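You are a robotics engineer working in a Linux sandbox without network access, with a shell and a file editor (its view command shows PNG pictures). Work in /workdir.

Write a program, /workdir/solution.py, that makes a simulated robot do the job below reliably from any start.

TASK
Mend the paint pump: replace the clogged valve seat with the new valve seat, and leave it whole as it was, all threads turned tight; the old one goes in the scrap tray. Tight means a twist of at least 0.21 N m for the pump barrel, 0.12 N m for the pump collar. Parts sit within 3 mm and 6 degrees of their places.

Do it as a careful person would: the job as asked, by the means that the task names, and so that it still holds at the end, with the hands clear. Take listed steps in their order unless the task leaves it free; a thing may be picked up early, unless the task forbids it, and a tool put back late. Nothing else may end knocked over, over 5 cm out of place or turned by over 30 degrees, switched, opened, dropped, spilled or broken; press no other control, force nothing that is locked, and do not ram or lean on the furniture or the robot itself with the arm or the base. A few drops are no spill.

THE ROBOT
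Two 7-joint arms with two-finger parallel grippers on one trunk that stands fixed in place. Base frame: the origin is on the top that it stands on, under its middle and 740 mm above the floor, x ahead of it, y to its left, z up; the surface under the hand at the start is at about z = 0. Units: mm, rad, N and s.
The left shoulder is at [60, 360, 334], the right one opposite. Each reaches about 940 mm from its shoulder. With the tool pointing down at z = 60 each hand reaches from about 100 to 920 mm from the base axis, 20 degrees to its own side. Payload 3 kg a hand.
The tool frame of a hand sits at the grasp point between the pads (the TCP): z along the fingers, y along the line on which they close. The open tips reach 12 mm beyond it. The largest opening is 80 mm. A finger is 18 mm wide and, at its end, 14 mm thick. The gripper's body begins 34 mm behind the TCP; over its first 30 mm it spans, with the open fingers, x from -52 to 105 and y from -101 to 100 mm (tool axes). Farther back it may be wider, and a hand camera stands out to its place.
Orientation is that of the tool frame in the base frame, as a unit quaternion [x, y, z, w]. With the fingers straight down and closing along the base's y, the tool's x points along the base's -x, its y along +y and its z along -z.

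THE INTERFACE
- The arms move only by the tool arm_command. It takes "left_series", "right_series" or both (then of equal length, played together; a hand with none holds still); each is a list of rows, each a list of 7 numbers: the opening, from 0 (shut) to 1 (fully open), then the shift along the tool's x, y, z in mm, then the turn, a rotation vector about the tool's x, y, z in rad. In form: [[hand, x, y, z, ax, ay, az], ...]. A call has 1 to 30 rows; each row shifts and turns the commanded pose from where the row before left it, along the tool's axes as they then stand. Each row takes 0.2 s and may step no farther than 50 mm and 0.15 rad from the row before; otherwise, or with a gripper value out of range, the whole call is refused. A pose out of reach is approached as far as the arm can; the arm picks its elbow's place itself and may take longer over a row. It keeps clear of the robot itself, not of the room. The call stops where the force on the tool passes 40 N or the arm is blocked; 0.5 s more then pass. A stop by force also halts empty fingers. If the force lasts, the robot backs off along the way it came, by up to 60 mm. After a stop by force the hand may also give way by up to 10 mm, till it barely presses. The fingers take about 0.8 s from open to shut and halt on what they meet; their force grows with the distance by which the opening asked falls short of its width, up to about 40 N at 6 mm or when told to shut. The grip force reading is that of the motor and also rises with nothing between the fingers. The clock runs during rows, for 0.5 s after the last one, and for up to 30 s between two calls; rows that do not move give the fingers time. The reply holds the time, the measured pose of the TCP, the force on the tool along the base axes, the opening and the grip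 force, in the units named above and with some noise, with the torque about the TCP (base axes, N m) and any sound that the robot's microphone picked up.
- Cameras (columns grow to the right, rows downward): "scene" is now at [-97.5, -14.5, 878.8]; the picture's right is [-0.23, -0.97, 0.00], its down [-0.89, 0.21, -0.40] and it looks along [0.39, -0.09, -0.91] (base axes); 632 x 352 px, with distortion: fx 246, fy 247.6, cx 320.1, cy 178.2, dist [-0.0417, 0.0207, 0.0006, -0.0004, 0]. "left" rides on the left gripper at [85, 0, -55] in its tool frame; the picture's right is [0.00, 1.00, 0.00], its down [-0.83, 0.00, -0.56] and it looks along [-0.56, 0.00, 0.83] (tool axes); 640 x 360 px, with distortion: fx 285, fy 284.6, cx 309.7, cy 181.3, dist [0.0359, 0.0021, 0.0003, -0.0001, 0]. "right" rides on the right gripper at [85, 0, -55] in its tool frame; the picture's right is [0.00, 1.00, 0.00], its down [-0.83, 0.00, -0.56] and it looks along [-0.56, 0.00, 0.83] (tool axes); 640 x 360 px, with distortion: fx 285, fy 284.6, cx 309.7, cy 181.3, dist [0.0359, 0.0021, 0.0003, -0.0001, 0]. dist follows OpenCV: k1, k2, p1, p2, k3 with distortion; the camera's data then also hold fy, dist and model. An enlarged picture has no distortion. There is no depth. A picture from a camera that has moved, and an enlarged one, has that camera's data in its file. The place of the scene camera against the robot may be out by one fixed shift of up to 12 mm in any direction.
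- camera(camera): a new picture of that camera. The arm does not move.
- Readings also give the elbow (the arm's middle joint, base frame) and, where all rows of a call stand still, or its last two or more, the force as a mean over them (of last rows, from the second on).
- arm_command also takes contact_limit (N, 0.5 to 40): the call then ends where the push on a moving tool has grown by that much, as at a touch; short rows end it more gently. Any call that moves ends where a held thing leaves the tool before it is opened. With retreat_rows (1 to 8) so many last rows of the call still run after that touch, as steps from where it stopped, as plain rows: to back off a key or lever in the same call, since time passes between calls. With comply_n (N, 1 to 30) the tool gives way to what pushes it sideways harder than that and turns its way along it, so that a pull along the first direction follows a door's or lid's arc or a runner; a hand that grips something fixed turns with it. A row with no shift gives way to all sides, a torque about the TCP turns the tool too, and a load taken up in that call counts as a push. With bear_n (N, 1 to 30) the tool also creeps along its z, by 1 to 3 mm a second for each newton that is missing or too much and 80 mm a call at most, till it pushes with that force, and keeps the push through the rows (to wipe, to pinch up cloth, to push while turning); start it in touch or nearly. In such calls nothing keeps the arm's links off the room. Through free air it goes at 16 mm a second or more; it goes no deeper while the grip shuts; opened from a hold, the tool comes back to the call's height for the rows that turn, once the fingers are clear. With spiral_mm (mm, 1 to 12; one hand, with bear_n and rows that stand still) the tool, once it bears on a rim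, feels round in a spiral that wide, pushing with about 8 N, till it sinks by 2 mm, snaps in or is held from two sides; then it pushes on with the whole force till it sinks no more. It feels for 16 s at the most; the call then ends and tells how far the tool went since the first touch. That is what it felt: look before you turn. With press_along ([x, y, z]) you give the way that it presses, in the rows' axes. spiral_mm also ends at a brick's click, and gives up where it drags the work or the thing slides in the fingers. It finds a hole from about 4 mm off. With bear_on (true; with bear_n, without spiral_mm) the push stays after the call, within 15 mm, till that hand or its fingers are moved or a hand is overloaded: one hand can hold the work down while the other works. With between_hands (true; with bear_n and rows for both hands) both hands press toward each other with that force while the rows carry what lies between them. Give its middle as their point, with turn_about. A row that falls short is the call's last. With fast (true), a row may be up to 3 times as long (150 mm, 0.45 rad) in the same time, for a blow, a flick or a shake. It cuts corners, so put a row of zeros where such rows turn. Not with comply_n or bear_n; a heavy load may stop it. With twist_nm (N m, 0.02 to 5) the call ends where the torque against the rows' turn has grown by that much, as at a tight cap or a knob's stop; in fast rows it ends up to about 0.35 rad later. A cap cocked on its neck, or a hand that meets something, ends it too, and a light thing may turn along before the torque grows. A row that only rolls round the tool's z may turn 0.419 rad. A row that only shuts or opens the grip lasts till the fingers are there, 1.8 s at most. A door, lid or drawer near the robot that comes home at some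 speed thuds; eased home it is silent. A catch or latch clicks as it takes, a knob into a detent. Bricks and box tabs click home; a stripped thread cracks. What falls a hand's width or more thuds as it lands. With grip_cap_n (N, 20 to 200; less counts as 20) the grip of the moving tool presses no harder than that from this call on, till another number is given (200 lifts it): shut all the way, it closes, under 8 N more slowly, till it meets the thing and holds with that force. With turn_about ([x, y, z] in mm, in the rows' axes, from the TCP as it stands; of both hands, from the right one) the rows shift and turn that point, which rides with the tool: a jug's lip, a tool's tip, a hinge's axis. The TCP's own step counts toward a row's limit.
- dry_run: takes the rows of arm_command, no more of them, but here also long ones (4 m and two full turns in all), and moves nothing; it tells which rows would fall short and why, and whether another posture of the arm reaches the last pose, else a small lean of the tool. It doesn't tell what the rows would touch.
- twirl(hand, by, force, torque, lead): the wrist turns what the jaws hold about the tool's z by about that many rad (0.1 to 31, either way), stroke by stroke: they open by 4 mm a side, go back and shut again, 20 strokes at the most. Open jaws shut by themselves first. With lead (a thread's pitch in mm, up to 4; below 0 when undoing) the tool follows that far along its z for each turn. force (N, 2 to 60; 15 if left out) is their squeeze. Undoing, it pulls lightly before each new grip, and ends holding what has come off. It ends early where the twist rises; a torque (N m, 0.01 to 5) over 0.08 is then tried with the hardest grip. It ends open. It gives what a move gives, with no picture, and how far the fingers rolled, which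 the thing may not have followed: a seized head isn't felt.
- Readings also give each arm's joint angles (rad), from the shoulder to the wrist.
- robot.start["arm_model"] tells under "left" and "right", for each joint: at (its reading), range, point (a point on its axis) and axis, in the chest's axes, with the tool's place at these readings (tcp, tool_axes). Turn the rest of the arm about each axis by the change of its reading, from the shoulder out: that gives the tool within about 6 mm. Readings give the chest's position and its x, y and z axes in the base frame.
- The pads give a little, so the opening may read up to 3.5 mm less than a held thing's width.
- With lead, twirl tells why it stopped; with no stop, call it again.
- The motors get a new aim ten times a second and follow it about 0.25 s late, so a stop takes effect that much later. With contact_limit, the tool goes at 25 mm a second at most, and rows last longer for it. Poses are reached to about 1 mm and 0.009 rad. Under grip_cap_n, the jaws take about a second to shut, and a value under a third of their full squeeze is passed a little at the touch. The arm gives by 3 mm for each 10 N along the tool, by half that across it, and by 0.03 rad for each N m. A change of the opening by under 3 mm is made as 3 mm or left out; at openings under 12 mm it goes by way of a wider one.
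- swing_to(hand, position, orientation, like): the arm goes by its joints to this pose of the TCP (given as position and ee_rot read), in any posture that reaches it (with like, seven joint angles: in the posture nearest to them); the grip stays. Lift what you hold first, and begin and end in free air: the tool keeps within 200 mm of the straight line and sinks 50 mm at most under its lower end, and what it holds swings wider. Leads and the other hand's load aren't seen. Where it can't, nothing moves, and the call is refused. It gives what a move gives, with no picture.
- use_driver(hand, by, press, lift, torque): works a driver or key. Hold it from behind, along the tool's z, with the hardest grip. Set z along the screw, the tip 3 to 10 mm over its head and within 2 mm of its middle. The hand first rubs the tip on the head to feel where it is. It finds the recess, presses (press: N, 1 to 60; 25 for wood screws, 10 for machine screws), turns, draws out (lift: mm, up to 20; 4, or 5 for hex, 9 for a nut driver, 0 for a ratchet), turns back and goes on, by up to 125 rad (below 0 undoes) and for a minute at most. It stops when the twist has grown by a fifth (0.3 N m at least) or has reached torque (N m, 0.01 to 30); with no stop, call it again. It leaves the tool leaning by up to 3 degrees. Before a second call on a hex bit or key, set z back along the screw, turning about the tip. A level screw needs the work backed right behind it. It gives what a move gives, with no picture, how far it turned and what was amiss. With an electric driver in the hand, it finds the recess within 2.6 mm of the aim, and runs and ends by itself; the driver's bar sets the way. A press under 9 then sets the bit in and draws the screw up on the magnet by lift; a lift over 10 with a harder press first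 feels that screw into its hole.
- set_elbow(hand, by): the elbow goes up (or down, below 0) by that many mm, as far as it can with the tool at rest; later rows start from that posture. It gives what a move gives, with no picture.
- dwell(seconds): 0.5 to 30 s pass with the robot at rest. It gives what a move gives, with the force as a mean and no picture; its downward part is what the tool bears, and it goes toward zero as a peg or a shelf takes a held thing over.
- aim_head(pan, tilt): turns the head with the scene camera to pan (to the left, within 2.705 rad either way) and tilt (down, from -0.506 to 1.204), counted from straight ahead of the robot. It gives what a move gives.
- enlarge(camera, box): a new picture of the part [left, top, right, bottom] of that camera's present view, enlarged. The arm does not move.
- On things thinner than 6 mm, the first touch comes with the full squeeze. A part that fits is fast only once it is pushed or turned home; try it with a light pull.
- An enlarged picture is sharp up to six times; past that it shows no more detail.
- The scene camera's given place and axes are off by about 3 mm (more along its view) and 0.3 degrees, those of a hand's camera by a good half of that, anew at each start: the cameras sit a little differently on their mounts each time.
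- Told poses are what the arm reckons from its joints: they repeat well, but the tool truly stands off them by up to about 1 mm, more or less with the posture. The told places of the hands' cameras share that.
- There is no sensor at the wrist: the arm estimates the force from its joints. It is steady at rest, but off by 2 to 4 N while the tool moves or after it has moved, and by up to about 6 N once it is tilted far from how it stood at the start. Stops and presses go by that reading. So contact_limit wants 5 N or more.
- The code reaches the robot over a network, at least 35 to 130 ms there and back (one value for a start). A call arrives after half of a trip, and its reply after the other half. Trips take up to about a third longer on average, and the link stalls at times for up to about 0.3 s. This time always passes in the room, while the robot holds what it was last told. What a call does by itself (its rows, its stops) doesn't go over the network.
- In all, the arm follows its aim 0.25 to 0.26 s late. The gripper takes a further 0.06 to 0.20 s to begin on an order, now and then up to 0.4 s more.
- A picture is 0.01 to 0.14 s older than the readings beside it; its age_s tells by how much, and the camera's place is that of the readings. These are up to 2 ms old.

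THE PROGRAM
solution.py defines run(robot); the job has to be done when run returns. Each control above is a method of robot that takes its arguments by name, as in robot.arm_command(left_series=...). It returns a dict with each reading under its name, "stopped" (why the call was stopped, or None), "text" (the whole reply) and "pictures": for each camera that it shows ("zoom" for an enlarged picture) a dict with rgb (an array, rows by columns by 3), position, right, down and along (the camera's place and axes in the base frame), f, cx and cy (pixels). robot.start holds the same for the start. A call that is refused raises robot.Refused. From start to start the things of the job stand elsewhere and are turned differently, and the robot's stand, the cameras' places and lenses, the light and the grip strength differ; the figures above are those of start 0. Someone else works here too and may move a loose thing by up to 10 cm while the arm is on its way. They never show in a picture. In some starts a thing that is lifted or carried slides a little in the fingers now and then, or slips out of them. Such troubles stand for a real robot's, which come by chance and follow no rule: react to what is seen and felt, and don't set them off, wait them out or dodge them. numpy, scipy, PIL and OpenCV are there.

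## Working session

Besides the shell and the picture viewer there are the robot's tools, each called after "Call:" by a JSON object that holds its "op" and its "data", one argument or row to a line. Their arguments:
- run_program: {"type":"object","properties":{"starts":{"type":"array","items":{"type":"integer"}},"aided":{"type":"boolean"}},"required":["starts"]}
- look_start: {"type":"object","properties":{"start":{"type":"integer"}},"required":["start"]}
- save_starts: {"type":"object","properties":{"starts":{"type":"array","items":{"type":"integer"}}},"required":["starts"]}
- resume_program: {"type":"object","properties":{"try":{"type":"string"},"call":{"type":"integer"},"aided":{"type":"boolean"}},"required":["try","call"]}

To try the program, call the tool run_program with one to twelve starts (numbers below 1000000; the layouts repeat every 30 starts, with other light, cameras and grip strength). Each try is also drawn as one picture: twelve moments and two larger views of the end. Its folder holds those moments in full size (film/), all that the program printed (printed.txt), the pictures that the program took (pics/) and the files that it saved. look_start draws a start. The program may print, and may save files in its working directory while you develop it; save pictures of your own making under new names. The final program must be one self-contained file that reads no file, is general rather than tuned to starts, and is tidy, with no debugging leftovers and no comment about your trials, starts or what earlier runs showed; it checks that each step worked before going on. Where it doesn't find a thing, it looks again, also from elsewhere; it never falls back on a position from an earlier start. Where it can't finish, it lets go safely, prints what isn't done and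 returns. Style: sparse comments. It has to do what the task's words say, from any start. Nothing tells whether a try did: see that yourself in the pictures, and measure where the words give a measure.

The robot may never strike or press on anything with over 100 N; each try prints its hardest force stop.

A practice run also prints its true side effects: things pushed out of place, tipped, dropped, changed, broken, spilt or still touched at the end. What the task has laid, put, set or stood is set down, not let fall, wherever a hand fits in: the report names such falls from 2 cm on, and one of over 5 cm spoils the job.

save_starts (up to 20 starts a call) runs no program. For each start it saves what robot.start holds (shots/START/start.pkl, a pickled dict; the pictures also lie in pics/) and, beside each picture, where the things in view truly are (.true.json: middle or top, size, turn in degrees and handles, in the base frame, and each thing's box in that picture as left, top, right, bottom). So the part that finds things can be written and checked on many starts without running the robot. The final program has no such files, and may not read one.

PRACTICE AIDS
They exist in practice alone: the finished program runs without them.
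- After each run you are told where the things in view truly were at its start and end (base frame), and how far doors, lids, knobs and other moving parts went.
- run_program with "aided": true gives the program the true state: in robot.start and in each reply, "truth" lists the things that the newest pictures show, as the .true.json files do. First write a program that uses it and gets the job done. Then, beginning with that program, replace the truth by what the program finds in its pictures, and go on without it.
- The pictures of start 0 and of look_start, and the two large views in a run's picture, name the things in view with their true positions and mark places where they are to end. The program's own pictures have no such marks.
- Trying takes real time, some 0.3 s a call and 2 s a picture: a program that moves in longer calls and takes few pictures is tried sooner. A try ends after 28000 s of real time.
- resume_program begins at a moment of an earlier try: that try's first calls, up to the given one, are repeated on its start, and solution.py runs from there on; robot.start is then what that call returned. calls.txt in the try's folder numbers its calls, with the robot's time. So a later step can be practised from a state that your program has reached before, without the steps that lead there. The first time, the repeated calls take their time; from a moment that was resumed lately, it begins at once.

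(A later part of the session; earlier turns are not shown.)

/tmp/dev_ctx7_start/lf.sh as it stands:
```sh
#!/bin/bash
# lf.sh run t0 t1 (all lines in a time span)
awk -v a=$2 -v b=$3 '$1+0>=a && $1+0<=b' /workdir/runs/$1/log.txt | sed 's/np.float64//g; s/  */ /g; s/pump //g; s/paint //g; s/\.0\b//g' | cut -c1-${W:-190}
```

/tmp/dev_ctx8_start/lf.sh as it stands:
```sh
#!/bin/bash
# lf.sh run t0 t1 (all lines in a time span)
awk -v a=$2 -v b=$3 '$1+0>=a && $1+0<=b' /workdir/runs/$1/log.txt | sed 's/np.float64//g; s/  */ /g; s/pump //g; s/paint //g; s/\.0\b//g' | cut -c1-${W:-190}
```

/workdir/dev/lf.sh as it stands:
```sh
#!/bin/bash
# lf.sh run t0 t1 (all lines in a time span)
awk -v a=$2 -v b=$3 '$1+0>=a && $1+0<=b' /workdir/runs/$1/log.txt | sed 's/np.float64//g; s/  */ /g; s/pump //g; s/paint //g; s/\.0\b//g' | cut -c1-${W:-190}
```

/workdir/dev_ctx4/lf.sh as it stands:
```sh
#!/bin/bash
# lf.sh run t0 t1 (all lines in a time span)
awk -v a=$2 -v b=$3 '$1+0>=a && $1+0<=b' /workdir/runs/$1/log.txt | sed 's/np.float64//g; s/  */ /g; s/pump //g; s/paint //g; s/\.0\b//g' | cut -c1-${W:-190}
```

Call:
{"op": "run_program", "data": {
  "starts": [63,67,69,70,74,72],
  "aided": true
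}}

```text
start 63: the program ran to its end; ended at 762 s after 536 calls; force stops 1, the hardest at 44 N; side effects: none; picture: runs/041_start63/film.png
truly, at the start (base frame, mm): valve seat middle [416.0, 18.0, 10.0], turned 115.0 degrees; pump barrel middle [350.0, 150.0, 178.0], turned -90.0 degrees; pump collar middle [350.0, 150.0, 222.0], turned -90.0 degrees; pump head middle [350.0, 129.0, 270.0], turned -90.0 degrees; pump scrap top [161.0, 1.0, 4.0], turned 46.0 degrees; leaflet middle [604.0, 67.0, 133.0], turned -93.0 degrees
truly, at the end (base frame, mm): valve seat middle [350.0, 150.0, 146.0], turned -94.0 degrees; pump plunger middle [351.0, 150.0, 236.0], turned -90.0 degrees; pump barrel middle [350.0, 150.0, 186.0], turned -96.0 degrees; pump collar middle [350.0, 150.0, 230.0], turned -96.0 degrees; pump head middle [351.0, 130.0, 270.0], turned -90.0 degrees; clogged valve seat middle [160.0, -2.0, 14.0], turned -10.0 degrees; pump scrap top [161.0, 1.0, 4.0], turned 46.0 degrees; paint tub middle [350.0, 150.0, 72.0], turned -90.0 degrees; leaflet middle [604.0, 67.0, 133.0], turned -93.0 degrees; scrap tray middle [161.0, 1.0, 14.0], turned 46.0 degrees
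barrel set on; stopping here
['INJECT drop new seat [402. 62. 217.]', "TROUBLE a part slipped from the left hand ['mend:2091', 'ins", 'INJECT drop cage [351. 148. 215.]', "TROUBLE a part slipped from the left hand ['mend:2091', 'ins", "TROUBLE the cage does not meet the ground where it should ['", "TROUBLE a part slipped from the left hand ['empty_hand:2150'"]

start 67: the program ran to its end; ended at 808 s after 585 calls; force stops 1, the hardest at 40 N; side effects: none; picture: runs/041_start67/film.png
truly, at the start (base frame, mm): valve seat middle [446.0, -45.0, 10.0], turned -130.0 degrees; pump plunger middle [350.0, 150.0, 236.0], turned -90.0 degrees; pump barrel middle [350.0, 150.0, 178.0], turned -90.0 degrees; pump collar middle [350.0, 150.0, 222.0], turned -90.0 degrees; pump head middle [350.0, 129.0, 270.0], turned -90.0 degrees; pump scrap top [358.0, -174.0, 4.0], turned -116.0 degrees; paint tub middle [350.0, 150.0, 72.0], turned -90.0 degrees; leaflet middle [639.0, -36.0, 133.0], turned -89.0 degrees
truly, at the end (base frame, mm): valve seat middle [351.0, 150.0, 146.0], turned -127.0 degrees; pump plunger middle [351.0, 150.0, 236.0], turned -91.0 degrees; pump barrel middle [350.0, 150.0, 186.0], turned -88.0 degrees; pump collar middle [350.0, 150.0, 230.0], turned -88.0 degrees; pump head middle [351.0, 129.0, 270.0], turned -91.0 degrees; clogged valve seat middle [357.0, -180.0, 14.0], turned -91.0 degrees; pump scrap top [358.0, -174.0, 4.0], turned -116.0 degrees; paint tub middle [350.0, 150.0, 72.0], turned -90.0 degrees; leaflet middle [639.0, -36.0, 133.0], turned -89.0 degrees; scrap tray middle [358.0, -174.0, 14.0], turned -116.0 degrees
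barrel set on; stopping here
['INJECT swing barrel [412. 300. 128.]', "TROUBLE a part slipped from the left hand ['mend:2079', 'tak", 'INJECT drop old seat [369. 98. 222.]', "TROUBLE a part slipped from the left hand ['mend:2088', 'scr", "TROUBLE the barrel has shifted in the fingers ['mend:2093', ", "TROUBLE the barrel cannot be stood on the table ['mend:2081'"]

start 69: the program ran to its end; ended at 994 s after 561 calls; force stops 1, the hardest at 40 N; side effects: pump valve old was dropped, not set down; picture: runs/041_start69/film.png
truly, at the start (base frame, mm): valve seat middle [243.0, -29.0, 10.0], turned -175.0 degrees; pump barrel middle [350.0, 100.0, 178.0], turned -90.0 degrees; pump collar middle [350.0, 100.0, 222.0], turned -90.0 degrees; pump head middle [350.0, 79.0, 270.0], turned -90.0 degrees; pump scrap top [289.0, -176.0, 4.0], turned -111.0 degrees; leaflet middle [582.0, -235.0, 133.0], turned -84.0 degrees; paint tub middle [350.0, 100.0, 72.0], turned -90.0 degrees
truly, at the end (base frame, mm): valve seat middle [239.0, -49.0, 12.0], turned 112.0 degrees; steel poppet middle [389.0, 140.0, 133.0], turned -88.0 degrees; poppet cage middle [293.0, 351.0, 13.0], turned 19.0 degrees; spring middle [277.0, 519.0, 10.0], turned -168.0 degrees; pump barrel middle [458.0, 245.0, 46.0], turned 54.0 degrees; pump collar middle [458.0, 245.0, 90.0], turned 54.0 degrees; pump head middle [454.0, 225.0, 112.0], turned -102.0 degrees; clogged valve seat middle [290.0, -175.0, 14.0], turned -117.0 degrees; pump scrap top [289.0, -176.0, 4.0], turned -111.0 degrees
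Not done: a part slipped from the left hand; the new seat is not fitted; the pump is not whole; the threads are not known to be tight
['INJECT swing barrel [438. 239. 139.]', "TROUBLE a part slipped from the left hand ['mend:2079', 'tak", 'INJECT drop cage [350. 154. 190.]', "TROUBLE a part slipped from the left hand ['mend:2086', 'set", 'INJECT drop old seat [ 289. -181. 159.]', "TROUBLE a part slipped from the left hand ['mend:2088', 'scr", 'INJECT drop new seat [245. -27. 156.]', "TROUBLE a part slipped from the left hand ['mend:2091', 'ins"]

start 70: the program ran to its end; ended at 921 s after 561 calls; force stops 0; side effects: none; picture: runs/041_start70/film.png
truly, at the start (base frame, mm): valve seat middle [116.0, -48.0, 10.0], turned -39.0 degrees; pump barrel middle [200.0, 100.0, 178.0], turned -90.0 degrees; pump collar middle [200.0, 100.0, 222.0], turned -90.0 degrees; pump head middle [200.0, 79.0, 270.0], turned -90.0 degrees; pump scrap top [186.0, -194.0, 4.0], turned -106.0 degrees; easel back leg middle [803.0, 301.0, 553.0], turned to -0.0 degrees (shut 0.0, open 30.0); table easel middle [816.0, 448.0, 605.0], turned 175.0 degrees; leaflet middle [451.0, -212.0, 133.0], turned -94.0 degrees
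truly, at the end (base frame, mm): pump plunger middle [200.0, 100.0, 236.0], turned -89.0 degrees; pump barrel middle [200.0, 100.0, 186.0], turned -166.0 degrees; pump collar middle [200.0, 100.0, 230.0], turned -166.0 degrees; pump head middle [201.0, 80.0, 270.0], turned -89.0 degrees; clogged valve seat middle [186.0, -196.0, 16.0], turned 46.0 degrees; pump scrap top [186.0, -194.0, 4.0], turned -106.0 degrees; paint tub middle [200.0, 100.0, 72.0], turned -90.0 degrees; scrap tray middle [186.0, -194.0, 14.0], turned -106.0 degrees; leaflet middle [451.0, -212.0, 133.0], turned -94.0 degrees
truly, parts that move: easel back leg turns from 0 (shut) to 30 (open) degrees: -0 at the start, -0 to -0 on the way, -0 at the end
barrel set on; stopping here
['INJECT drop cage [254. 99. 190.]', "TROUBLE a part slipped from the right hand ['mend:2086', 'se", 'INJECT drop old seat [186. 101. 327.]', "TROUBLE a part slipped from the left hand ['mend:2088', 'scr", "TROUBLE the new seat is not where it was ['mend:2091', 'inse", 'INJECT drop new seat [197. 99. 177.]', "TROUBLE a part slipped from the left hand ['mend:2091', 'ins"]

start 74: the program ran to its end; ended at 889 s after 647 calls; force stops 0; side effects: none; picture: runs/041_start74/film.png
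truly, at the start (base frame, mm): valve seat middle [169.0, 149.0, 10.0], turned 70.0 degrees; pump plunger middle [300.0, 150.0, 236.0], turned -90.0 degrees; pump barrel middle [300.0, 150.0, 178.0], turned -90.0 degrees; pump collar middle [300.0, 150.0, 222.0], turned -90.0 degrees; pump head middle [300.0, 129.0, 270.0], turned -90.0 degrees; pump scrap top [136.0, -111.0, 4.0], turned -38.0 degrees; leaflet middle [509.0, -180.0, 133.0], turned -74.0 degrees
truly, at the end (base frame, mm): pump plunger middle [300.0, 148.0, 236.0], turned -90.0 degrees; pump barrel middle [300.0, 148.0, 187.0], turned -53.0 degrees; pump collar middle [300.0, 148.0, 231.0], turned -53.0 degrees; pump head middle [300.0, 128.0, 270.0], turned -90.0 degrees; clogged valve seat middle [133.0, -112.0, 14.0], turned -96.0 degrees; pump scrap top [136.0, -111.0, 4.0], turned -38.0 degrees; paint tub middle [300.0, 148.0, 72.0], turned -90.0 degrees; scrap tray middle [136.0, -111.0, 14.0], turned -38.0 degrees; leaflet middle [509.0, -180.0, 133.0], turned -74.0 degrees
barrel set on; stopping here
['INJECT swing barrel [383. 303. 113.]', 'TROUBLE the barrel does not meet the ground where it should ', 'TROUBLE the barrel does not meet the ground where it should ', 'INJECT drop cage [355. 145. 230.]', "TROUBLE a part slipped from the right hand ['mend:2091', 'in"]

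start 72: the program ran to its end; ended at 679 s after 448 calls; force stops 0; side effects: none; picture: runs/041_start72/film.png
truly, at the start (base frame, mm): valve seat middle [180.0, -14.0, 10.0], turned -137.0 degrees; pump barrel middle [300.0, 150.0, 178.0], turned -90.0 degrees; pump collar middle [300.0, 150.0, 222.0], turned -90.0 degrees; pump head middle [300.0, 129.0, 270.0], turned -90.0 degrees; pump scrap top [175.0, -167.0, 4.0], turned -91.0 degrees; leaflet middle [532.0, -7.0, 133.0], turned -90.0 degrees; paint tub middle [300.0, 150.0, 72.0], turned -90.0 degrees
truly, at the end (base frame, mm): pump plunger middle [300.0, 151.0, 236.0], turned -91.0 degrees; pump barrel middle [300.0, 151.0, 186.0], turned -102.0 degrees; pump collar middle [300.0, 151.0, 230.0], turned -102.0 degrees; pump head middle [300.0, 130.0, 270.0], turned -91.0 degrees; clogged valve seat middle [175.0, -172.0, 14.0], turned -88.0 degrees; pump scrap top [175.0, -167.0, 4.0], turned -91.0 degrees; paint tub middle [300.0, 151.0, 72.0], turned -90.0 degrees; leaflet middle [532.0, -7.0, 133.0], turned -90.0 degrees
barrel set on; stopping here
[]
```

```bash
cd /workdir; for s in 63 67 69 70 74 72; do echo "== $s"; grep -h "leant\|TROUBLE\|INJECT\|force stop\|STOP" runs/041_start$s/log.txt | sed 's/  */ /g' | cut -c1-190; done; cat dev/p0_log.py
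```

```text
== 63
 418.1 INJECT drop new seat [402. 62. 217.]
 423.6 TROUBLE a part slipped from the left hand ['mend:2091', 'insert:1698', 'fetch:1677', 'carry:1534', 'reach:1039', 'travel:734', 'go:709', 'move:702', 'command2:2224', 'command:676', 'c
 567.4 INJECT drop cage [351. 148. 215.]
 571.2 TROUBLE a part slipped from the left hand ['mend:2091', 'insert:1701', 'go:709', 'move:702', 'command2:2224', 'command:676', 'check_grip:688']
 594.2 TROUBLE the cage does not meet the ground where it should ['empty_hand:2150', 'land:1573', 'touch_down:1568']
 610.8 TROUBLE a part slipped from the left hand ['empty_hand:2150', 'carry:1534', 'reach:1039', 'travel:734', 'go:709', 'move:702', 'command2:2224', 'command:676', 'check_grip:688']
== 67
 290.8 INJECT swing barrel [412. 300. 128.]
 294.9 TROUBLE a part slipped from the left hand ['mend:2079', 'take_off_barrel:1920', 'park:1902', 'travel:1046', 'reach:1039', 'travel:734', 'go:709', 'move:702', 'command2:2224', 'command
 421.4 INJECT drop old seat [369. 98. 222.]
 424.1 TROUBLE a part slipped from the left hand ['mend:2088', 'scrap:1680', 'fetch:1677', 'carry:1534', 'reach:1039', 'travel:734', 'go:709', 'move:702', 'command2:2224', 'command:676', 'ch
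 619.8 TROUBLE the barrel has shifted in the fingers ['mend:2093', 'put_on_barrel:1995']
 656.3 TROUBLE the barrel cannot be stood on the table ['mend:2081', 'move_barrel:1970', 'give_up_on:1634']
== 69
 288.9 INJECT swing barrel [438. 239. 139.]
 293.2 TROUBLE a part slipped from the left hand ['mend:2079', 'take_off_barrel:1920', 'park:1902', 'travel:1046', 'reach:1039', 'travel:734', 'go:709', 'move:702', 'command2:2224', 'command
 370.1 INJECT drop cage [350. 154. 190.]
 373.9 TROUBLE a part slipped from the left hand ['mend:2086', 'set_aside:1664', 'set_down:1579', 'carry:1534', 'reach:1039', 'travel:734', 'go:709', 'move:702', 'command2:2224', 'command:67
 895.2 INJECT drop old seat [ 289. -181. 159.]
 899.9 TROUBLE a part slipped from the left hand ['mend:2088', 'scrap:1680', 'fetch:1677', 'carry:1534', 'reach:1039', 'travel:734', 'go:709', 'move:702', 'command2:2224', 'command:676', 'ch
 972.3 INJECT drop new seat [245. -27. 156.]
 975.2 TROUBLE a part slipped from the left hand ['mend:2091', 'insert:1698', 'fetch:1677', 'carry:1534', 'reach:1039', 'travel:734', 'go:709', 'move:702', 'command2:2224', 'command:676', 'c
== 70
 344.3 INJECT drop cage [254. 99. 190.]
 348.3 TROUBLE a part slipped from the right hand ['mend:2086', 'set_aside:1664', 'set_down:1579', 'carry:1534', 'reach:1039', 'travel:734', 'go:709', 'move:702', 'command2:2224', 'command:6
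 492.0 INJECT drop old seat [186. 101. 327.]
 496.7 TROUBLE a part slipped from the left hand ['mend:2088', 'scrap:1680', 'fetch:1677', 'carry:1534', 'reach:1039', 'travel:734', 'go:709', 'move:702', 'command2:2224', 'command:676', 'ch
 624.7 TROUBLE the new seat is not where it was ['mend:2091', 'insert:1698', 'fetch:1670', 'take:1485']
 706.3 INJECT drop new seat [197. 99. 177.]
 710.2 TROUBLE a part slipped from the left hand ['mend:2091', 'insert:1701', 'go:709', 'move:702', 'command2:2224', 'command:676', 'check_grip:688']
== 74
 388.7 INJECT swing barrel [383. 303. 113.]
 402.3 TROUBLE the barrel does not meet the ground where it should ['mend:2079', 'take_off_barrel:1920', 'park:1905', 'touch_down:1568']
 428.6 TROUBLE the barrel does not meet the ground where it should ['empty_hand:2145', 'park:1905', 'touch_down:1568']
 705.9 INJECT drop cage [355. 145. 230.]
 708.9 TROUBLE a part slipped from the right hand ['mend:2091', 'insert:1698', 'fetch:1670', 'take:1481', 'lift2:2209', 'lift:1503', 'nudge:715', 'command2:2224', 'command:676', 'check_grip:
== 72
import pickle, time
np.set_printoptions(precision=2, suppress=True, linewidth=200)
class Log:
    def __init__(s): s.shots=[]; s.tag=''; s.T={}; s.t=0; s.job=None
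    def __call__(s,*a):
        with open('log.txt','a') as f: print(f'{s.t:6.1f}',*a,file=f)
    def note(s,r):
        s.t=r.get('time_s',s.t)
        for o in r.get('truth') or []: s.T[o['name']]=o
    def step(s,a,r,n,opt):
        s.note(r)
        extra=[l[:140] for l in r['text'].split('\n') if not l.startswith(('left_','right_','chest','head pan','time_s','left joints','right joints'))]
        s(f"    . {a.name[0]} n={n} p={a.p.round(1)} s={np.degrees(a.pose[3:]).round(1)} w={a.width} f={a.force} tz={a.torque[2]} q3={a.joints[2]:.2f}",opt or '',extra or '')
    def shot(s,cam,r):
        s.note(r); p=dict(r['pictures']['zoom']); p['png']=cv2.imencode('.jpg',p.pop('rgb'),[1,97])[1]
        d=dict(tag=s.tag,cam=cam,pic=p,truth=r.get('truth'),t=s.t,read={k:v for k,v in r.items() if k.startswith(cam)})
        s.shots.append(1)
        with open('shots.pkl','ab') as f: pickle.dump(d,f)
        s(f'    shot {len(s.shots)-1} {cam} {s.tag}')
    def truth(s,*names):
        return [(n,s.T[n]['centre'],s.T[n].get('yaw'),s.T[n].get('tilt')) for n in names if n in s.T and 'centre' in s.T[n]]
    def part(s,p):
        return s.truth({'old seat':'clogged valve seat','new seat':'valve seat','barrel':'pump barrel'}.get(p.name) or {'poppet':'steel poppet','cage':'poppet cage'}.get(p.name,p.name))
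    def where(s):
        import traceback,sys
        return [f'{f.name}:{f.lineno}' for f in traceback.extract_tb(sys.exc_info()[2])][1:]
LOG=Log()
```

```bash
cd /workdir && W=200 dev/lf.sh 041_start63 563 625 | grep -v " shot "; echo ======; W=200 dev/lf.sh 041_start67 585 665 | grep -v " shot "
```

```text
 564.4 . l n=3 p=[389.9 188.4 161.9] s=[59.7 -0.3] w=24.4 f=[2.8 0.2 1.2] tz=-0.09 q3=0.86 
 566.2 . l n=6 p=[389.6 188.2 229.7] s=[59.7 -0.3] w=24.4 f=[1. 1.1 1.3] tz=-0.04 q3=0.76 
 567.4 . l n=2 p=[351.5 150.7 222.8] s=[59.7 0.4] w=24.4 f=[1.4 1.2 1.2] tz=0.12 q3=0.81 
 567.4 held cage [-0.33 0.33 -1.08] tilt -1 [0.52 0.77 0.72]
 567.4 INJECT drop cage [351. 148. 215.]
 571.2 . l n=1 p=[351.2 147.8 214.8] s=[60.3 -1.5] w=19 f=[1.6 0.7 0.6] tz=0.07 q3=0.85 ['stops so far: 1, the hardest at 44 N']
 571.2 TROUBLE a part slipped from the left hand ['mend:2091', 'insert:1701', 'go:709', 'move:702', 'command2:2224', 'command:676', 'check_grip:688']
 575.2 . l n=5 p=[350.7 148.3 249.4] s=[60.3 -1.5] w=19 f=[2. 2.4 1. ] tz=-0.02 q3=0.78 {'contact_limit': 20} ['stops so far: 1, the hardest at 44 N']
 579.4 . l n=17 p=[299.5 629.6 450.9] s=[45. -0.1] w=19 f=[ 1.6 -1.1 1.9] tz=0.16 q3=-0.19 ['stops so far: 1, the hardest at 44 N']
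 579.4 leaflet (array([513. , 71.5, 0. ]), (-0.04249999999999945)) tray (array([159.25, -0.75, 0. ]), (0.8))
 590.1 . l n=18 p=[403.1 148. 190.6] s=[44.9 -1.2] w=19 f=[1.7 0.8 0.9] tz=-0.01 q3=0.73 ['stops so far: 1, the hardest at 44 N']
 590.1 held cage [ 4.51 0.02 -0.19] tilt 13.3 [0.21 0.18 0.31]
 593 . l n=5 p=[405.4 149.9 167.2] s=[45.1 12.1] w=19 f=[0.3 0.3 3.2] tz=0.22 q3=0.62 {'contact_limit': 9} ['stops so far: 1, the hardest at 44 N']
 594.2 . l n=29 p=[405.2 150.1 165.8] s=[45. 12.] w=19 f=[0.4 0.1 3.8] tz=0.18 q3=0.62 {'contact_limit': 5} ['stops so far: 1, the hardest at 44 N', "stopped in row 3 (left hand): the force on the too
 594.2 set down cage 13.8
 594.2 TROUBLE the cage does not meet the ground where it should ['empty_hand:2150', 'land:1573', 'touch_down:1568']
 597.6 . l n=3 p=[404.5 150.3 186.1] s=[45.1 12. ] w=19 f=[0.7 1.2 1.1] tz=-0.06 q3=0.61 {'contact_limit': 20} ['stops so far: 1, the hardest at 44 N']
 601.8 . l n=18 p=[299.7 629.2 452.1] s=[44.9 0. ] w=19 f=[1.7 0.4 2.8] tz=0.14 q3=-0.16 ['stops so far: 1, the hardest at 44 N']
 601.8 leaflet (array([514. , 69.5, 0. ]), (-0.032499999999999446)) tray (array([159.25, -0.75, 0. ]), (0.8))
 610.8 . l n=18 p=[419.5 475.1 351. ] s=[45.1 4.5] w=0 f=[0.1 1.8 3. ] tz=0.09 q3=0.11 ['heard: thud', 'stops so far: 1, the hardest at 44 N', 'stopped in row 7 (left hand): the held thing left the to
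 610.8 TROUBLE a part slipped from the left hand ['empty_hand:2150', 'carry:1534', 'reach:1039', 'travel:734', 'go:709', 'move:702', 'command2:2224', 'command:676', 'check_grip:688']
 614 . l n=1 p=[419.3 475.4 351. ] s=[45.1 4.5] w=17.9 f=[0.2 1.2 3.2] tz=0.1 q3=0.11 ['stops so far: 1, the hardest at 44 N']
 616.8 . l n=7 p=[300.4 629.7 450.7] s=[45. 0.1] w=17.9 f=[2. 0.4 1.3] tz=0.15 q3=-0.17 ['stops so far: 1, the hardest at 44 N']
 616.8 leaflet (array([513., 72., 0.]), (-0.04499999999999945)) tray (array([158.5 , -0.75, 0. ]), (0.8125))
======
 585.8 . l n=1 p=[350.5 149.8 195.7] s=[30.4 0.1] w=24.6 f=[ 0.8 -0.1 -0.3] tz=0.02 q3=0.39 ['stops so far: 1, the hardest at 40 N']
 591.1 . l n=18 p=[350.6 149.4 172.3] s=[30.4 0.1] w=24.6 f=[0.5 0.3 0. ] tz=0.08 q3=0.40 {'contact_limit': 7} ['stops so far: 1, the hardest at 40 N', "stopped in row 18 (left hand): the force on the
 591.1 insert cage 0.1 [ 0.49 -0.56 147.1 ]
 592.1 . l n=1 p=[350.6 149.4 172.2] s=[30.4 0.1] w=39.4 f=[ 0.2 0.3 -0.5] tz=0.08 q3=0.40 ['stops so far: 1, the hardest at 40 N']
 594.2 . l n=8 p=[349.9 149.7 251.3] s=[30.4 0.1] w=39.4 f=[-0.7 0.9 -1. ] tz=0 q3=0.35 ['stops so far: 1, the hardest at 40 N']
 594.2 tub [350.71 150.61] 0.83 [('tub', [350, 150, 72], -90, 0)]
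 594.2 stack spring [-0.25 -0.42 -0.04] 1 0.81 [('spring', [350, 149, 189], -90, 0)]
 594.2 stack cage [ 0.36 -0.69 -0.46] 0 0.8 [('poppet cage', [350, 149, 165], -90, 0)]
 598.4 . l n=11 p=[378.6 223.6 200.3] s=[69.8 64.8] w=39.4 f=[-0.3 -0.6 -1. ] tz=-0.08 q3=-0.19 ['stops so far: 1, the hardest at 40 N']
 598.4 tub [350.91 151.12] 0.78 [('tub', [350, 150, 72], -90, 0)]
 603 . l n=12 p=[460.8 411.5 100.6] s=[62.4 65.3] w=39.4 f=[ 0.5 0.9 -0.2] tz=-0.14 q3=-0.30 ['stops so far: 1, the hardest at 40 N']
 603 PLAN barrel l [62. 65.]
 605 . l n=1 p=[460.7 411.5 100.8] s=[62.5 65.4] w=57.6 f=[ 0.7 0.9 -0.3] tz=-0.16 q3=-0.30 ['stops so far: 1, the hardest at 40 N']
 605 parked [428.72 345. 0. ] 0.78 [('barrel', [427, 344, 46], 57, 0), ('head', [425, 323, 112], -96, 2)]
 605 nozzle -96.01312754281015
 608 . l n=6 p=[430.2 348.2 68. ] s=[61.8 64.7] w=57.6 f=[ 0.1 -0.2 0.1] tz=-0.19 q3=-0.27 ['stops so far: 1, the hardest at 40 N']
 609.8 . l n=1 p=[430.1 347. 68. ] s=[61.8 64.7] w=57.6 f=[-0.2 0. -0.1] tz=-0.11 q3=-0.26 ['stops so far: 1, the hardest at 40 N']
 612.5 . l n=1 p=[430. 347.1 68. ] s=[61.8 64.7] w=37.8 f=[-0.3 0.1 0.2] tz=-0.13 q3=-0.26 ['stops so far: 1, the hardest at 40 N']
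 612.5 cap [ 0.74 1.07 -2.03] 0.92 lean 0.3 [('barrel', [429, 344, 46], 56, 0), ('head', [427, 323, 112], -97, 1)]
 615 . l n=3 p=[429.3 346.6 80.5] s=[61.8 64.7] w=37.8 f=[ 0.9 -0.6 -2.5] tz=-0.27 q3=-0.27 ['stops so far: 1, the hardest at 40 N']
 616.2 . l n=3 p=[430. 346.3 108. ] s=[61.8 64.7] w=39 f=[ 0.5 0.5 -1.4] tz=-0.05 q3=-0.28 ['stops so far: 1, the hardest at 40 N']
 619.8 . l n=14 p=[353.1 154.6 297. ] s=[70.1 65. ] w=37.8 f=[-0.6 -0.1 -1. ] tz=0.02 q3=-0.05 ['stops so far: 1, the hardest at 40 N']
 619.8 cap [-22.02 -9.45 -1.25] 0.72 lean 30.4 [('barrel', [358, 167, 274], 62, 28), ('head', [348, 119, 323], -86, 30)]
 619.8 TROUBLE the barrel has shifted in the fingers ['mend:2093', 'put_on_barrel:1995']
 624.6 . l n=3 p=[353. 154.8 317. ] s=[70.1 65. ] w=37.8 f=[ 0.2 0.7 -1.7] tz=-0.1 q3=-0.05 {'contact_limit': 20} ['stops so far: 1, the hardest at 40 N']
 628.6 . l n=16 p=[297.8 629.1 450.7] s=[45.5 0.1] w=37.8 f=[ 0.5 2. -0.9] tz=-0.07 q3=-0.43 ['stops so far: 1, the hardest at 40 N']
 628.6 leaflet (array([547.5, -35.5, 0. ]), (-0.004999999999999488)) tray (array([ 358.25, -178.25, 0. ]), (1.1124999999999998))
 628.6 PLAN parking [367. 196. 124.] [70. 95.]
 637.4 . l n=16 p=[364.4 192. 242.9] s=[69.7 95.4] w=37.8 f=[0.5 0.5 0. ] tz=-0.18 q3=-0.19 ['stops so far: 1, the hardest at 40 N']
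 637.4 cap [-0.46 0.18 0.12] 0.61 lean 0.1 [('barrel', [364, 192, 216], 63, 2), ('head', [364, 172, 283], -91, 0)]
 640.8 . l n=7 p=[364.7 192.7 210.9] s=[70.4 96.1] w=37.8 f=[ 0.4 0.3 -1. ] tz=-0.04 q3=-0.18 {'contact_limit': 9} ['stops so far: 1, the hardest at 40 N']
 643.5 . l n=29 p=[364.9 192.8 197.6] s=[70.3 96. ] w=37.8 f=[0.1 0.4 1. ] tz=0.03 q3=-0.17 {'contact_limit': 5} ['stops so far: 1, the hardest at 40 N', "stopped in row 11 (left hand): the force on t
 643.5 set down barrel 1.8
 644.6 . l n=1 p=[364.9 192.9 197.5] s=[70.3 96. ] w=57.6 f=[0.1 0.7 0.4] tz=0.03 q3=-0.17 ['stops so far: 1, the hardest at 40 N']
 646.4 . l n=6 p=[391.3 268.4 189.1] s=[70.3 96. ] w=57.6 f=[-1.6 -0.7 0.5] tz=-0.07 q3=-0.25 ['stops so far: 1, the hardest at 40 N']
 646.4 parked [359.56 196.51 124. ] 0.7 [('barrel', [359, 195, 170], 42, 0), ('head', [352, 177, 236], -112, 0)]
 646.4 nozzle 63.239686879019445
 651 . l n=14 p=[299.8 630.5 448.8] s=[44.7 -0.1] w=57.6 f=[-0.4 1.1 -0.8] tz=0.09 q3=-0.43 ['stops so far: 1, the hardest at 40 N']
 656.3 . l n=17 p=[324.1 132.7 280. ] s=[30.1 -0.3] w=57.6 f=[1.1 1.1 0.3] tz=0.08 q3=0.38 ['stops so far: 1, the hardest at 40 N']
 656.3 tub [351.03 150.65] 0.78 [('tub', [350, 150, 72], -90, 0)]
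 656.3 stack spring [-0.24 -0.47 0.2 ] 1 0.73 [('spring', [350, 149, 189], -90, 0)]
 656.3 stack cage [ 0.19 -0.73 -0.12] 0 0.88 [('poppet cage', [350, 149, 165], -90, 0)]
 656.3 PLAN strokes l [ 70. 150.]
 656.3 TROUBLE the barrel cannot be stood on the table ['mend:2081', 'move_barrel:1970', 'give_up_on:1634']
```

```bash
cd /workdir && W=200 dev/lf.sh 041_start74 375 470 | grep -v " shot "
```

```text
 376.6 . l n=15 p=[302.7 146.7 209.1] s=[-9.8 65. ] w=57.7 f=[ 0.5 1.5 -0.9] tz=0.26 q3=0.25 
 378.6 . l n=1 p=[301.8 146.3 210.2] s=[-9.5 64.9] w=57.7 f=[ 0.7 1.4 -1.1] tz=0.18 q3=0.25 
 380.8 . l n=1 p=[301.9 146.5 210.2] s=[-9.5 65.1] w=37.5 f=[ 0.9 1.4 -0.8] tz=0.15 q3=0.25 
 380.8 give [0.1 0.1] draw [-0.06 1.52]
 384.6 . l n=15 p=[302.1 149.4 210.4] s=[59.9 65.1] w=37.5 f=[2.2 0. 3.2] tz=0.24 q3=0.10 
 385.8 . l n=3 p=[301.5 150.3 212.8] s=[59.9 64.9] w=37.5 f=[ 1.9 0.2 -1.8] tz=0.29 q3=0.09 
 385.8 pull 2.3984582511340307 -5
 386.9 . l n=3 p=[301.2 150.2 225.2] s=[59.8 64.9] w=37.5 f=[-0.3 0.8 -2.8] tz=0.04 q3=0.09 
 388.7 . l n=6 p=[301.1 149.8 290.2] s=[59.8 64.9] w=37.5 f=[ 0.5 0.6 -3.6] tz=0.01 q3=0.07 
 388.7 PLAN parking [380. 300. 0.] [60. 65.]
 388.7 INJECT swing barrel [383. 303. 113.]
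 392.9 . l n=1 p=[382.6 303. 113.4] s=[60.1 64.9] w=43.1 f=[ 0.6 1.3 -0.4] tz=0.06 q3=-0.14 
 392.9 cap [ 0.43 -10.18 2.53] 0.41 lean 0.1 [('barrel', [389, 301, 76], 44, 11), ('head', [385, 282, 143], -64, 11)]
 392.9 PLAN parking [380. 300. 0.] [60. 65.]
 395.3 . l n=1 p=[381.5 304.1 113.3] s=[60.2 65. ] w=43.1 f=[ 0.9 0.8 -1. ] tz=0.15 q3=-0.14 
 395.3 cap [ 0.44 -10.28 2.6 ] 0.4 lean 0.1 [('barrel', [387, 302, 76], 44, 11), ('head', [384, 282, 143], -64, 11)]
 395.3 PLAN parking [380. 300. 0.] [60. 65.]
 397.9 . l n=1 p=[382.2 303.4 113. ] s=[60.1 64.9] w=43.1 f=[ 0.7 0.6 -1. ] tz=0.17 q3=-0.14 
 397.9 cap [ 0.3 -9.99 2.4 ] 0.41 lean 0.1 [('barrel', [388, 301, 76], 44, 11), ('head', [385, 282, 143], -64, 11)]
 401.3 . l n=6 p=[382. 303.6 85.8] s=[59.7 65.1] w=43.1 f=[1.3 1.2 0.3] tz=0.15 q3=-0.13 {'contact_limit': 9} ["stopped in row 6 (left hand): the force on the tool changed by as much as was asked; the
 402.3 . l n=30 p=[382.2 303.7 85.8] s=[59.7 65.1] w=42.8 f=[0.4 1.3 0.5] tz=0.12 q3=-0.13 {'contact_limit': 5} ["stopped in row 2 (left hand): the force on the tool changed by as much as was asked; t
 402.3 set down barrel 17.4
 402.3 TROUBLE the barrel does not meet the ground where it should ['mend:2079', 'take_off_barrel:1920', 'park:1905', 'touch_down:1568']
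 405.7 . l n=3 p=[381.9 303.1 105. ] s=[59.7 65.1] w=42.8 f=[ 0. 1.3 -1.4] tz=0.19 q3=-0.13 {'contact_limit': 20} 
 409.5 . l n=15 p=[299.3 630.4 450.8] s=[45. 0.] w=42.8 f=[ 2.2 0.1 -1.7] tz=-0.07 q3=-0.36 
 409.5 leaflet (array([ 422.5, -208. , 0. ]), (0.26000000000000073)) tray (array([ 134.25, -113.5 , 0. ]), (2.4749999999999996))
 409.5 PLAN parking [380. 300. 0.] [60. 65.]
 418.7 . l n=15 p=[381.4 303.9 112.5] s=[60.1 64.7] w=42.8 f=[ 0. 2.2 -1.1] tz=0.22 q3=-0.13 
 418.7 cap [ -0.64 -11.06 2.55] 0.42 lean 0.1 [('barrel', [387, 302, 76], 43, 10), ('head', [384, 282, 142], -64, 10)]
 418.7 PLAN parking [380. 300. 0.] [60. 65.]
 421.1 . l n=1 p=[382.5 303.2 113.5] s=[60. 64.9] w=42.8 f=[-0.2 2.5 -0.6] tz=0.16 q3=-0.13 
 421.1 cap [ -0.55 -10.78 2.65] 0.43 lean 0.2 [('barrel', [388, 301, 77], 43, 10), ('head', [385, 281, 143], -64, 10)]
 421.1 PLAN parking [380. 300. 0.] [60. 65.]
 423.6 . l n=1 p=[382.4 303.3 113.5] s=[59.9 64.9] w=42.8 f=[-0.2 2.5 -0.6] tz=0.17 q3=-0.13 
 423.6 cap [-0.17 -9.83 2.3 ] 0.37 lean 0.4 [('barrel', [388, 301, 77], 43, 10), ('head', [385, 281, 143], -64, 10)]
 427.4 . l n=7 p=[381.7 303.5 85.5] s=[60.3 65.1] w=42.8 f=[0.3 1.2 1.3] tz=0.2 q3=-0.12 {'contact_limit': 9} ["stopped in row 7 (left hand): the force on the tool changed by as much as was asked; the
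 428.6 . l n=30 p=[382. 303.7 85.3] s=[60.3 65.1] w=42.8 f=[-0.1 0.6 1. ] tz=0.21 q3=-0.12 {'contact_limit': 5} ["stopped in row 3 (left hand): the force on the tool changed by as much as was asked; t
 428.6 set down barrel 16.9
 428.6 TROUBLE the barrel does not meet the ground where it should ['empty_hand:2145', 'park:1905', 'touch_down:1568']
 432 . l n=3 p=[381.1 304.4 105.1] s=[60.3 65.1] w=42.8 f=[-0.5 0. -3.2] tz=0.04 q3=-0.13 {'contact_limit': 20} 
 435.7 . l n=15 p=[299.1 630.6 449.4] s=[45. -0.] w=42.8 f=[ 0.9 -0.2 -2.1] tz=0.04 q3=-0.36 
 435.7 leaflet (array([ 423. , -208.5, 0. ]), (0.2600000000000008)) tray (array([ 134.25, -113.5 , 0. ]), (2.4749999999999996))
 435.7 PLAN parking [380. 300. 0.] [60. 65.]
 444.5 . l n=15 p=[381. 303.7 112.9] s=[59.9 65. ] w=42.8 f=[-0.8 0.4 -0.2] tz=0.17 q3=-0.13 
 444.5 cap [ -0.55 -10.78 2.53] 0.38 lean 0.6 [('barrel', [385, 303, 77], 43, 9), ('head', [384, 282, 143], -64, 9)]
 444.5 PLAN parking [380. 300. 0.] [60. 65.]
 446.9 . l n=1 p=[382.1 302.8 112.8] s=[60.3 64.9] w=42.8 f=[-0.7 0.2 -1.1] tz=0.16 q3=-0.13 
 446.9 cap [ -0.57 -10.57 2.49] 0.44 lean 0.4 [('barrel', [386, 301, 76], 44, 9), ('head', [385, 281, 143], -64, 9)]
 446.9 PLAN parking [380. 300. 0.] [60. 65.]
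 449.3 . l n=1 p=[382.1 304.2 113.7] s=[59.7 64.9] w=42.8 f=[-0.2 -0.4 -0.8] tz=0.01 q3=-0.13 
 449.3 cap [ -0.82 -11.4 2.59] 0.5 lean 1.7 [('barrel', [386, 302, 77], 43, 9), ('head', [385, 282, 143], -64, 9)]
 452.1 . l n=4 p=[385.6 304. 95.3] s=[59.8 63.3] w=42.8 f=[-0.7 0.5 0.5] tz=0.2 q3=-0.12 {'contact_limit': 9} 
 454.4 . l n=29 p=[385.2 304.1 85.4] s=[59.8 63.3] w=42.8 f=[0.4 1.4 1.4] tz=0.2 q3=-0.12 {'contact_limit': 5} ["stopped in row 9 (left hand): the force on the tool changed by as much as was asked; th
 455.6 . l n=23 p=[385.5 304.2 85.3] s=[59.8 63.2] w=42.8 f=[0.2 1. 1.2] tz=0.19 q3=-0.12 {'contact_limit': 5} ["stopped in row 3 (left hand): the force on the tool changed by as much as was asked; th
 455.6 set down barrel 5.4
 456.6 . l n=1 p=[385.4 303. 85. ] s=[59.8 63.2] w=57.7 f=[0.2 1.2 0.2] tz=0.15 q3=-0.11 
 458.4 . l n=6 p=[420.6 365.5 121.1] s=[59.8 63.2] w=57.7 f=[-0.6 -0.3 -0.4] tz=0.09 q3=-0.18 
 458.4 parked [400.65 306.16 0. ] 0.69 [('barrel', [401, 308, 46], 52, 0), ('head', [413, 290, 112], -55, 0)]
 458.4 nozzle -55.319736752849494
 463.6 . l n=13 p=[300.8 629.7 450.3] s=[45.2 -0.1] w=57.7 f=[ 0.5 0.6 -1.1] tz=0.16 q3=-0.35 
 469.2 . l n=18 p=[273.2 133.7 279.6] s=[30.1 0.2] w=57.7 f=[ 1.5 0.9 -0.2] tz=0.09 q3=0.52 
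 469.2 tub [300.16 146.3 ] 0.84 [('tub', [300, 148, 72], -90, 0)]
 469.2 stack spring [-0.49 -0.18 -0.44] 2 0.47 [('spring', [299, 150, 189], -88, 0)]
 469.2 stack cage [-0.89 0.75 0.13] 0 0.86 [('poppet cage', [299, 149, 165], -86, 0)]
 469.2 PLAN strokes l [60. 70.]
```

```bash
cd /workdir && cat dev/p5_find.py; W=200 dev/lf.sh 041_start67 646 700 | grep -v " \. [lr] n" | head -30
```

```text
def climb(score, x, steps, rounds=4):
    """Coordinate search with halving steps."""
    x, best = np.array(x, float), score(x)
    for k in range(rounds):
        for move in np.tile(np.kron(np.diag(steps), [[1], [-1]]), (2, 1)) / 2 ** k:
            while (value := score(x + move)) > best:
                x, best = x + move, value
    return x, best


def find_tub(view):
    """A dark lid with spots of paint, on a light table."""
    light = cv2.GaussianBlur(view.rgb.mean(2), (0, 0), 1.0)
    spots, rim = grid((100, 680, 5), (-480, 480, 5), (0.0, 1)), ring(20)
    dark = (light < 0.58 * np.median(view.sample(light, spots))) * (1 - view.mask(RED))
    inside, outside = (view.sample(dark, spots[:, None] + rim * r + UP * LID).mean(1) for r in (66, 92))
    paint = cv2.dilate(view.mask(TEAL), np.ones((5, 5)))
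    paint = view.sample(paint, spots[:, None] + np.vstack([rim * 30, rim * 45, rim * 60]) + UP * LID).max(1)
    score = inside - outside + 0.3 * paint
    return spots[score.argmax()] if score.max() > 0.7 else None


def leaflet_slabs(origin, heading):
    axes = turn(UP * heading)
    return [Slab([(-4, 8), (-212, 212), (0, 308)], origin, axes @ turn([0, 0.53, 0])),
            Slab([(0, 200), (-212, 212), (0, 12)], origin, axes),
            Slab([(100, 200), (-212, 212), (0, 190)], origin, axes)]


def find_leaflet(view):
    """The middle of the leaning sheet's lower edge and the way it faces away from the robot."""
    corners = np.array([(0, -210, 0), (0, 210, 0), (155, 210, 264), (155, -210, 264)], float)
    ways = np.roll(corners, -1, 0) - corners
    along = np.repeat(ways, 16, 0)
    edge = np.repeat(corners, 16, 0) + along * np.tile(np.linspace(0.04, 0.96, 16), 4)[:, None]
    inside = corners[0] + grid((0.06, 1, 0.11), (0.06, 1, 0.147)) @ ways[:2]
    blue = view.rgb[..., 2] / (view.rgb.sum(2) + 10)
    white = cv2.GaussianBlur(blue * (view.rgb.mean(2) > 0.6 * np.median(view.rgb)), (0, 0), 2)
    table = np.median(view.sample(white, disc(200, 20) + [300, 0, 0]))
    white = np.clip((white - table) / 0.02, 0, 1) * np.clip(view.rgb.mean(2) / np.percentile(view.rgb, 75), 0, 1) ** 2

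    def scores(origins, heading, blur):
        axes, origins = turn(UP * heading), origins[:, None]
        pixels = view.project(edge @ axes.T + origins)
        d = view.project((edge + 0.01 * along) @ axes.T + origins) - pixels
        normals = d[..., ::-1] * [1, -1] / np.linalg.norm(d, axis=-1, keepdims=True)
        return view.agreement(pixels, normals, blur).mean(1) + view.sample(white, inside @ axes.T + origins).mean(1)

    spots = grid((200, 680, 8), (-450, 450, 8), (0, 1))
    tries = [(s.max(), [*spots[s.argmax(), :2], heading])
             for heading in np.arange(-0.6, 0.61, 0.05) for s in [scores(spots, heading, 3)]]
    x, score = max((climb(lambda x: scores(at_height(x, 0)[None], x[2], 1.4)[0], x, [4, 4, 0.02])
                    for _, x in sorted(tries)[-4:]), key=lambda t: t[1])
    return (at_height(x, 0), x[2]) if score > 0.7 else None


def tray_slab(origin, heading, extents=((-65, 65), (-50, 50), (0, 28))):
    return Slab(extents, at_height(origin, 0), turn(UP * heading))


def find_tray(view):
    red = view.mask(RED)
    spots = grid((40, 700, 4), (-520, 520, 4), (0, 1))
    near = view.sample(cv2.blur(red, (15, 15)), spots + UP * 20)
    if near.max() < 0.8:
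        return None
    spots = spots[near > 0.5]
    middle = np.median(spots, 0)
    spots = disc(140, 2.5) + middle
    spots = spots[view.sees(spots + UP * 14)]
    vote = view.sample(red, spots) - 0.5

    def score(x):
        return vote @ tray_slab(x, x[2]).hides(spots, view.eye)

    first = max(([*middle[:2], heading] for heading in np.arange(0, np.pi, 0.15)), key=score)
    x, best = climb(score, first, [6, 6, 0.1])
    return (at_height(x, 0), x[2]) if best > 350 else None


def peak_bearing(votes, share):
    """The middle of the highest peak in votes that go once round."""
    bearings = np.arange(len(votes)) * TAU / len(votes)
    near = np.abs(wrap(bearings - bearings[votes.argmax()])) < 0.35
    return bearing(near * np.maximum(votes - share * votes.max(), 0) @ ring(len(votes)))


def nozzle_heading(views, head):
    points = head.at(19) + ring(628)[:, None] * np.arange(26, 47, 2.0)[:, None]
    votes = 0
    for view in views:
        open_to_view = ~head.hides(points.reshape(-1, 3), view.eye).reshape(points.shape[:2])
        votes += (view.sample(view.mask(TEAL), points) * open_to_view).mean(1) / len(views)
    return peak_bearing(votes, 0.7) if votes.max() > 0.4 else None


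def lid_paint(view, tub):
    """By bearing and radius: 1 where the lid shows paint, -1 where it shows none, 0 where it is hidden."""
    points = tub.at(LID) + ring(360)[:, None] * np.arange(30, 75, 2.0)[:, None]
    return (2 * view.sample(view.mask(TEAL), points) - 1) * view.sees(points.reshape(-1, 3)).reshape(360, -1)


def lid_turn(painted, seen):
    votes = np.array([(np.roll(painted, k, 0) * seen).sum() for k in range(360)])
    return peak_bearing(votes, 0.5) if votes.max() > 10 else None

 646.4 shot 80 left parked
 646.4 parked [359.56 196.51 124. ] 0.7 [('barrel', [359, 195, 170], 42, 0), ('head', [352, 177, 236], -112, 0)]
 646.4 nozzle 63.239686879019445
 656.3 shot 81 left stock
 656.3 tub [351.03 150.65] 0.78 [('tub', [350, 150, 72], -90, 0)]
 656.3 stack spring [-0.24 -0.47 0.2 ] 1 0.73 [('spring', [350, 149, 189], -90, 0)]
 656.3 stack cage [ 0.19 -0.73 -0.12] 0 0.88 [('poppet cage', [350, 149, 165], -90, 0)]
 656.3 PLAN strokes l [ 70. 150.]
 656.3 TROUBLE the barrel cannot be stood on the table ['mend:2081', 'move_barrel:1970', 'give_up_on:1634']
 670.9 shot 82 scene wide
 670.9 shot 83 scene wide
 670.9 shot 84 scene wide
 670.9 shot 85 scene wide
 670.9 leaflet (array([548., -35., 0.]), (-0.009999999999999488)) tray (array([ 358.25, -178.25, 0. ]), (1.1125))
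 670.9 shot 86 scene wide
 670.9 barrel on the tub 0.24079795961479955
 670.9 shot 87 scene wide
 670.9 shot 88 scene search barrel
 670.9 identify barrel [357.08 193.89 124. ] [(0, (0.46)), (90, (0)), (90, (0)), (90, (0))]
 670.9 shot 89 scene search barrel
 670.9 identify barrel [442.17 231.62 0. ] [(0, (0.43)), (90, (0)), (90, (0)), (90, (0))]
 670.9 shot 90 scene search barrel
 670.9 identify barrel [507.36 260.54 0. ] [(90, (0.29)), (90, (0.28)), (90, (0.28)), (0, (0.26))]
 670.9 shot 91 scene search barrel
 670.9 identify barrel [294.36 128.13 124. ] [(90, (0.14)), (90, (0.09)), (90, (0.09)), (90, (0.08))]
 670.9 shot 92 scene search barrel
 670.9 identify barrel [ 512.89 -157.17 0. ] [(0, (0.05)), (90, (0)), (90, (0)), (90, (0))]
 689.1 shot 93 left inspect barrel
 689.1 identify barrel [358.1 195.12 124. ] [(0, (0.44)), (90, (0)), (90, (0)), (90, (0))]
 689.1 identify barrel [358.1 195.12 124. ] [(30, (0.45)), (42, (0.44)), (28, (0.43)), (27, (0.4))]
```

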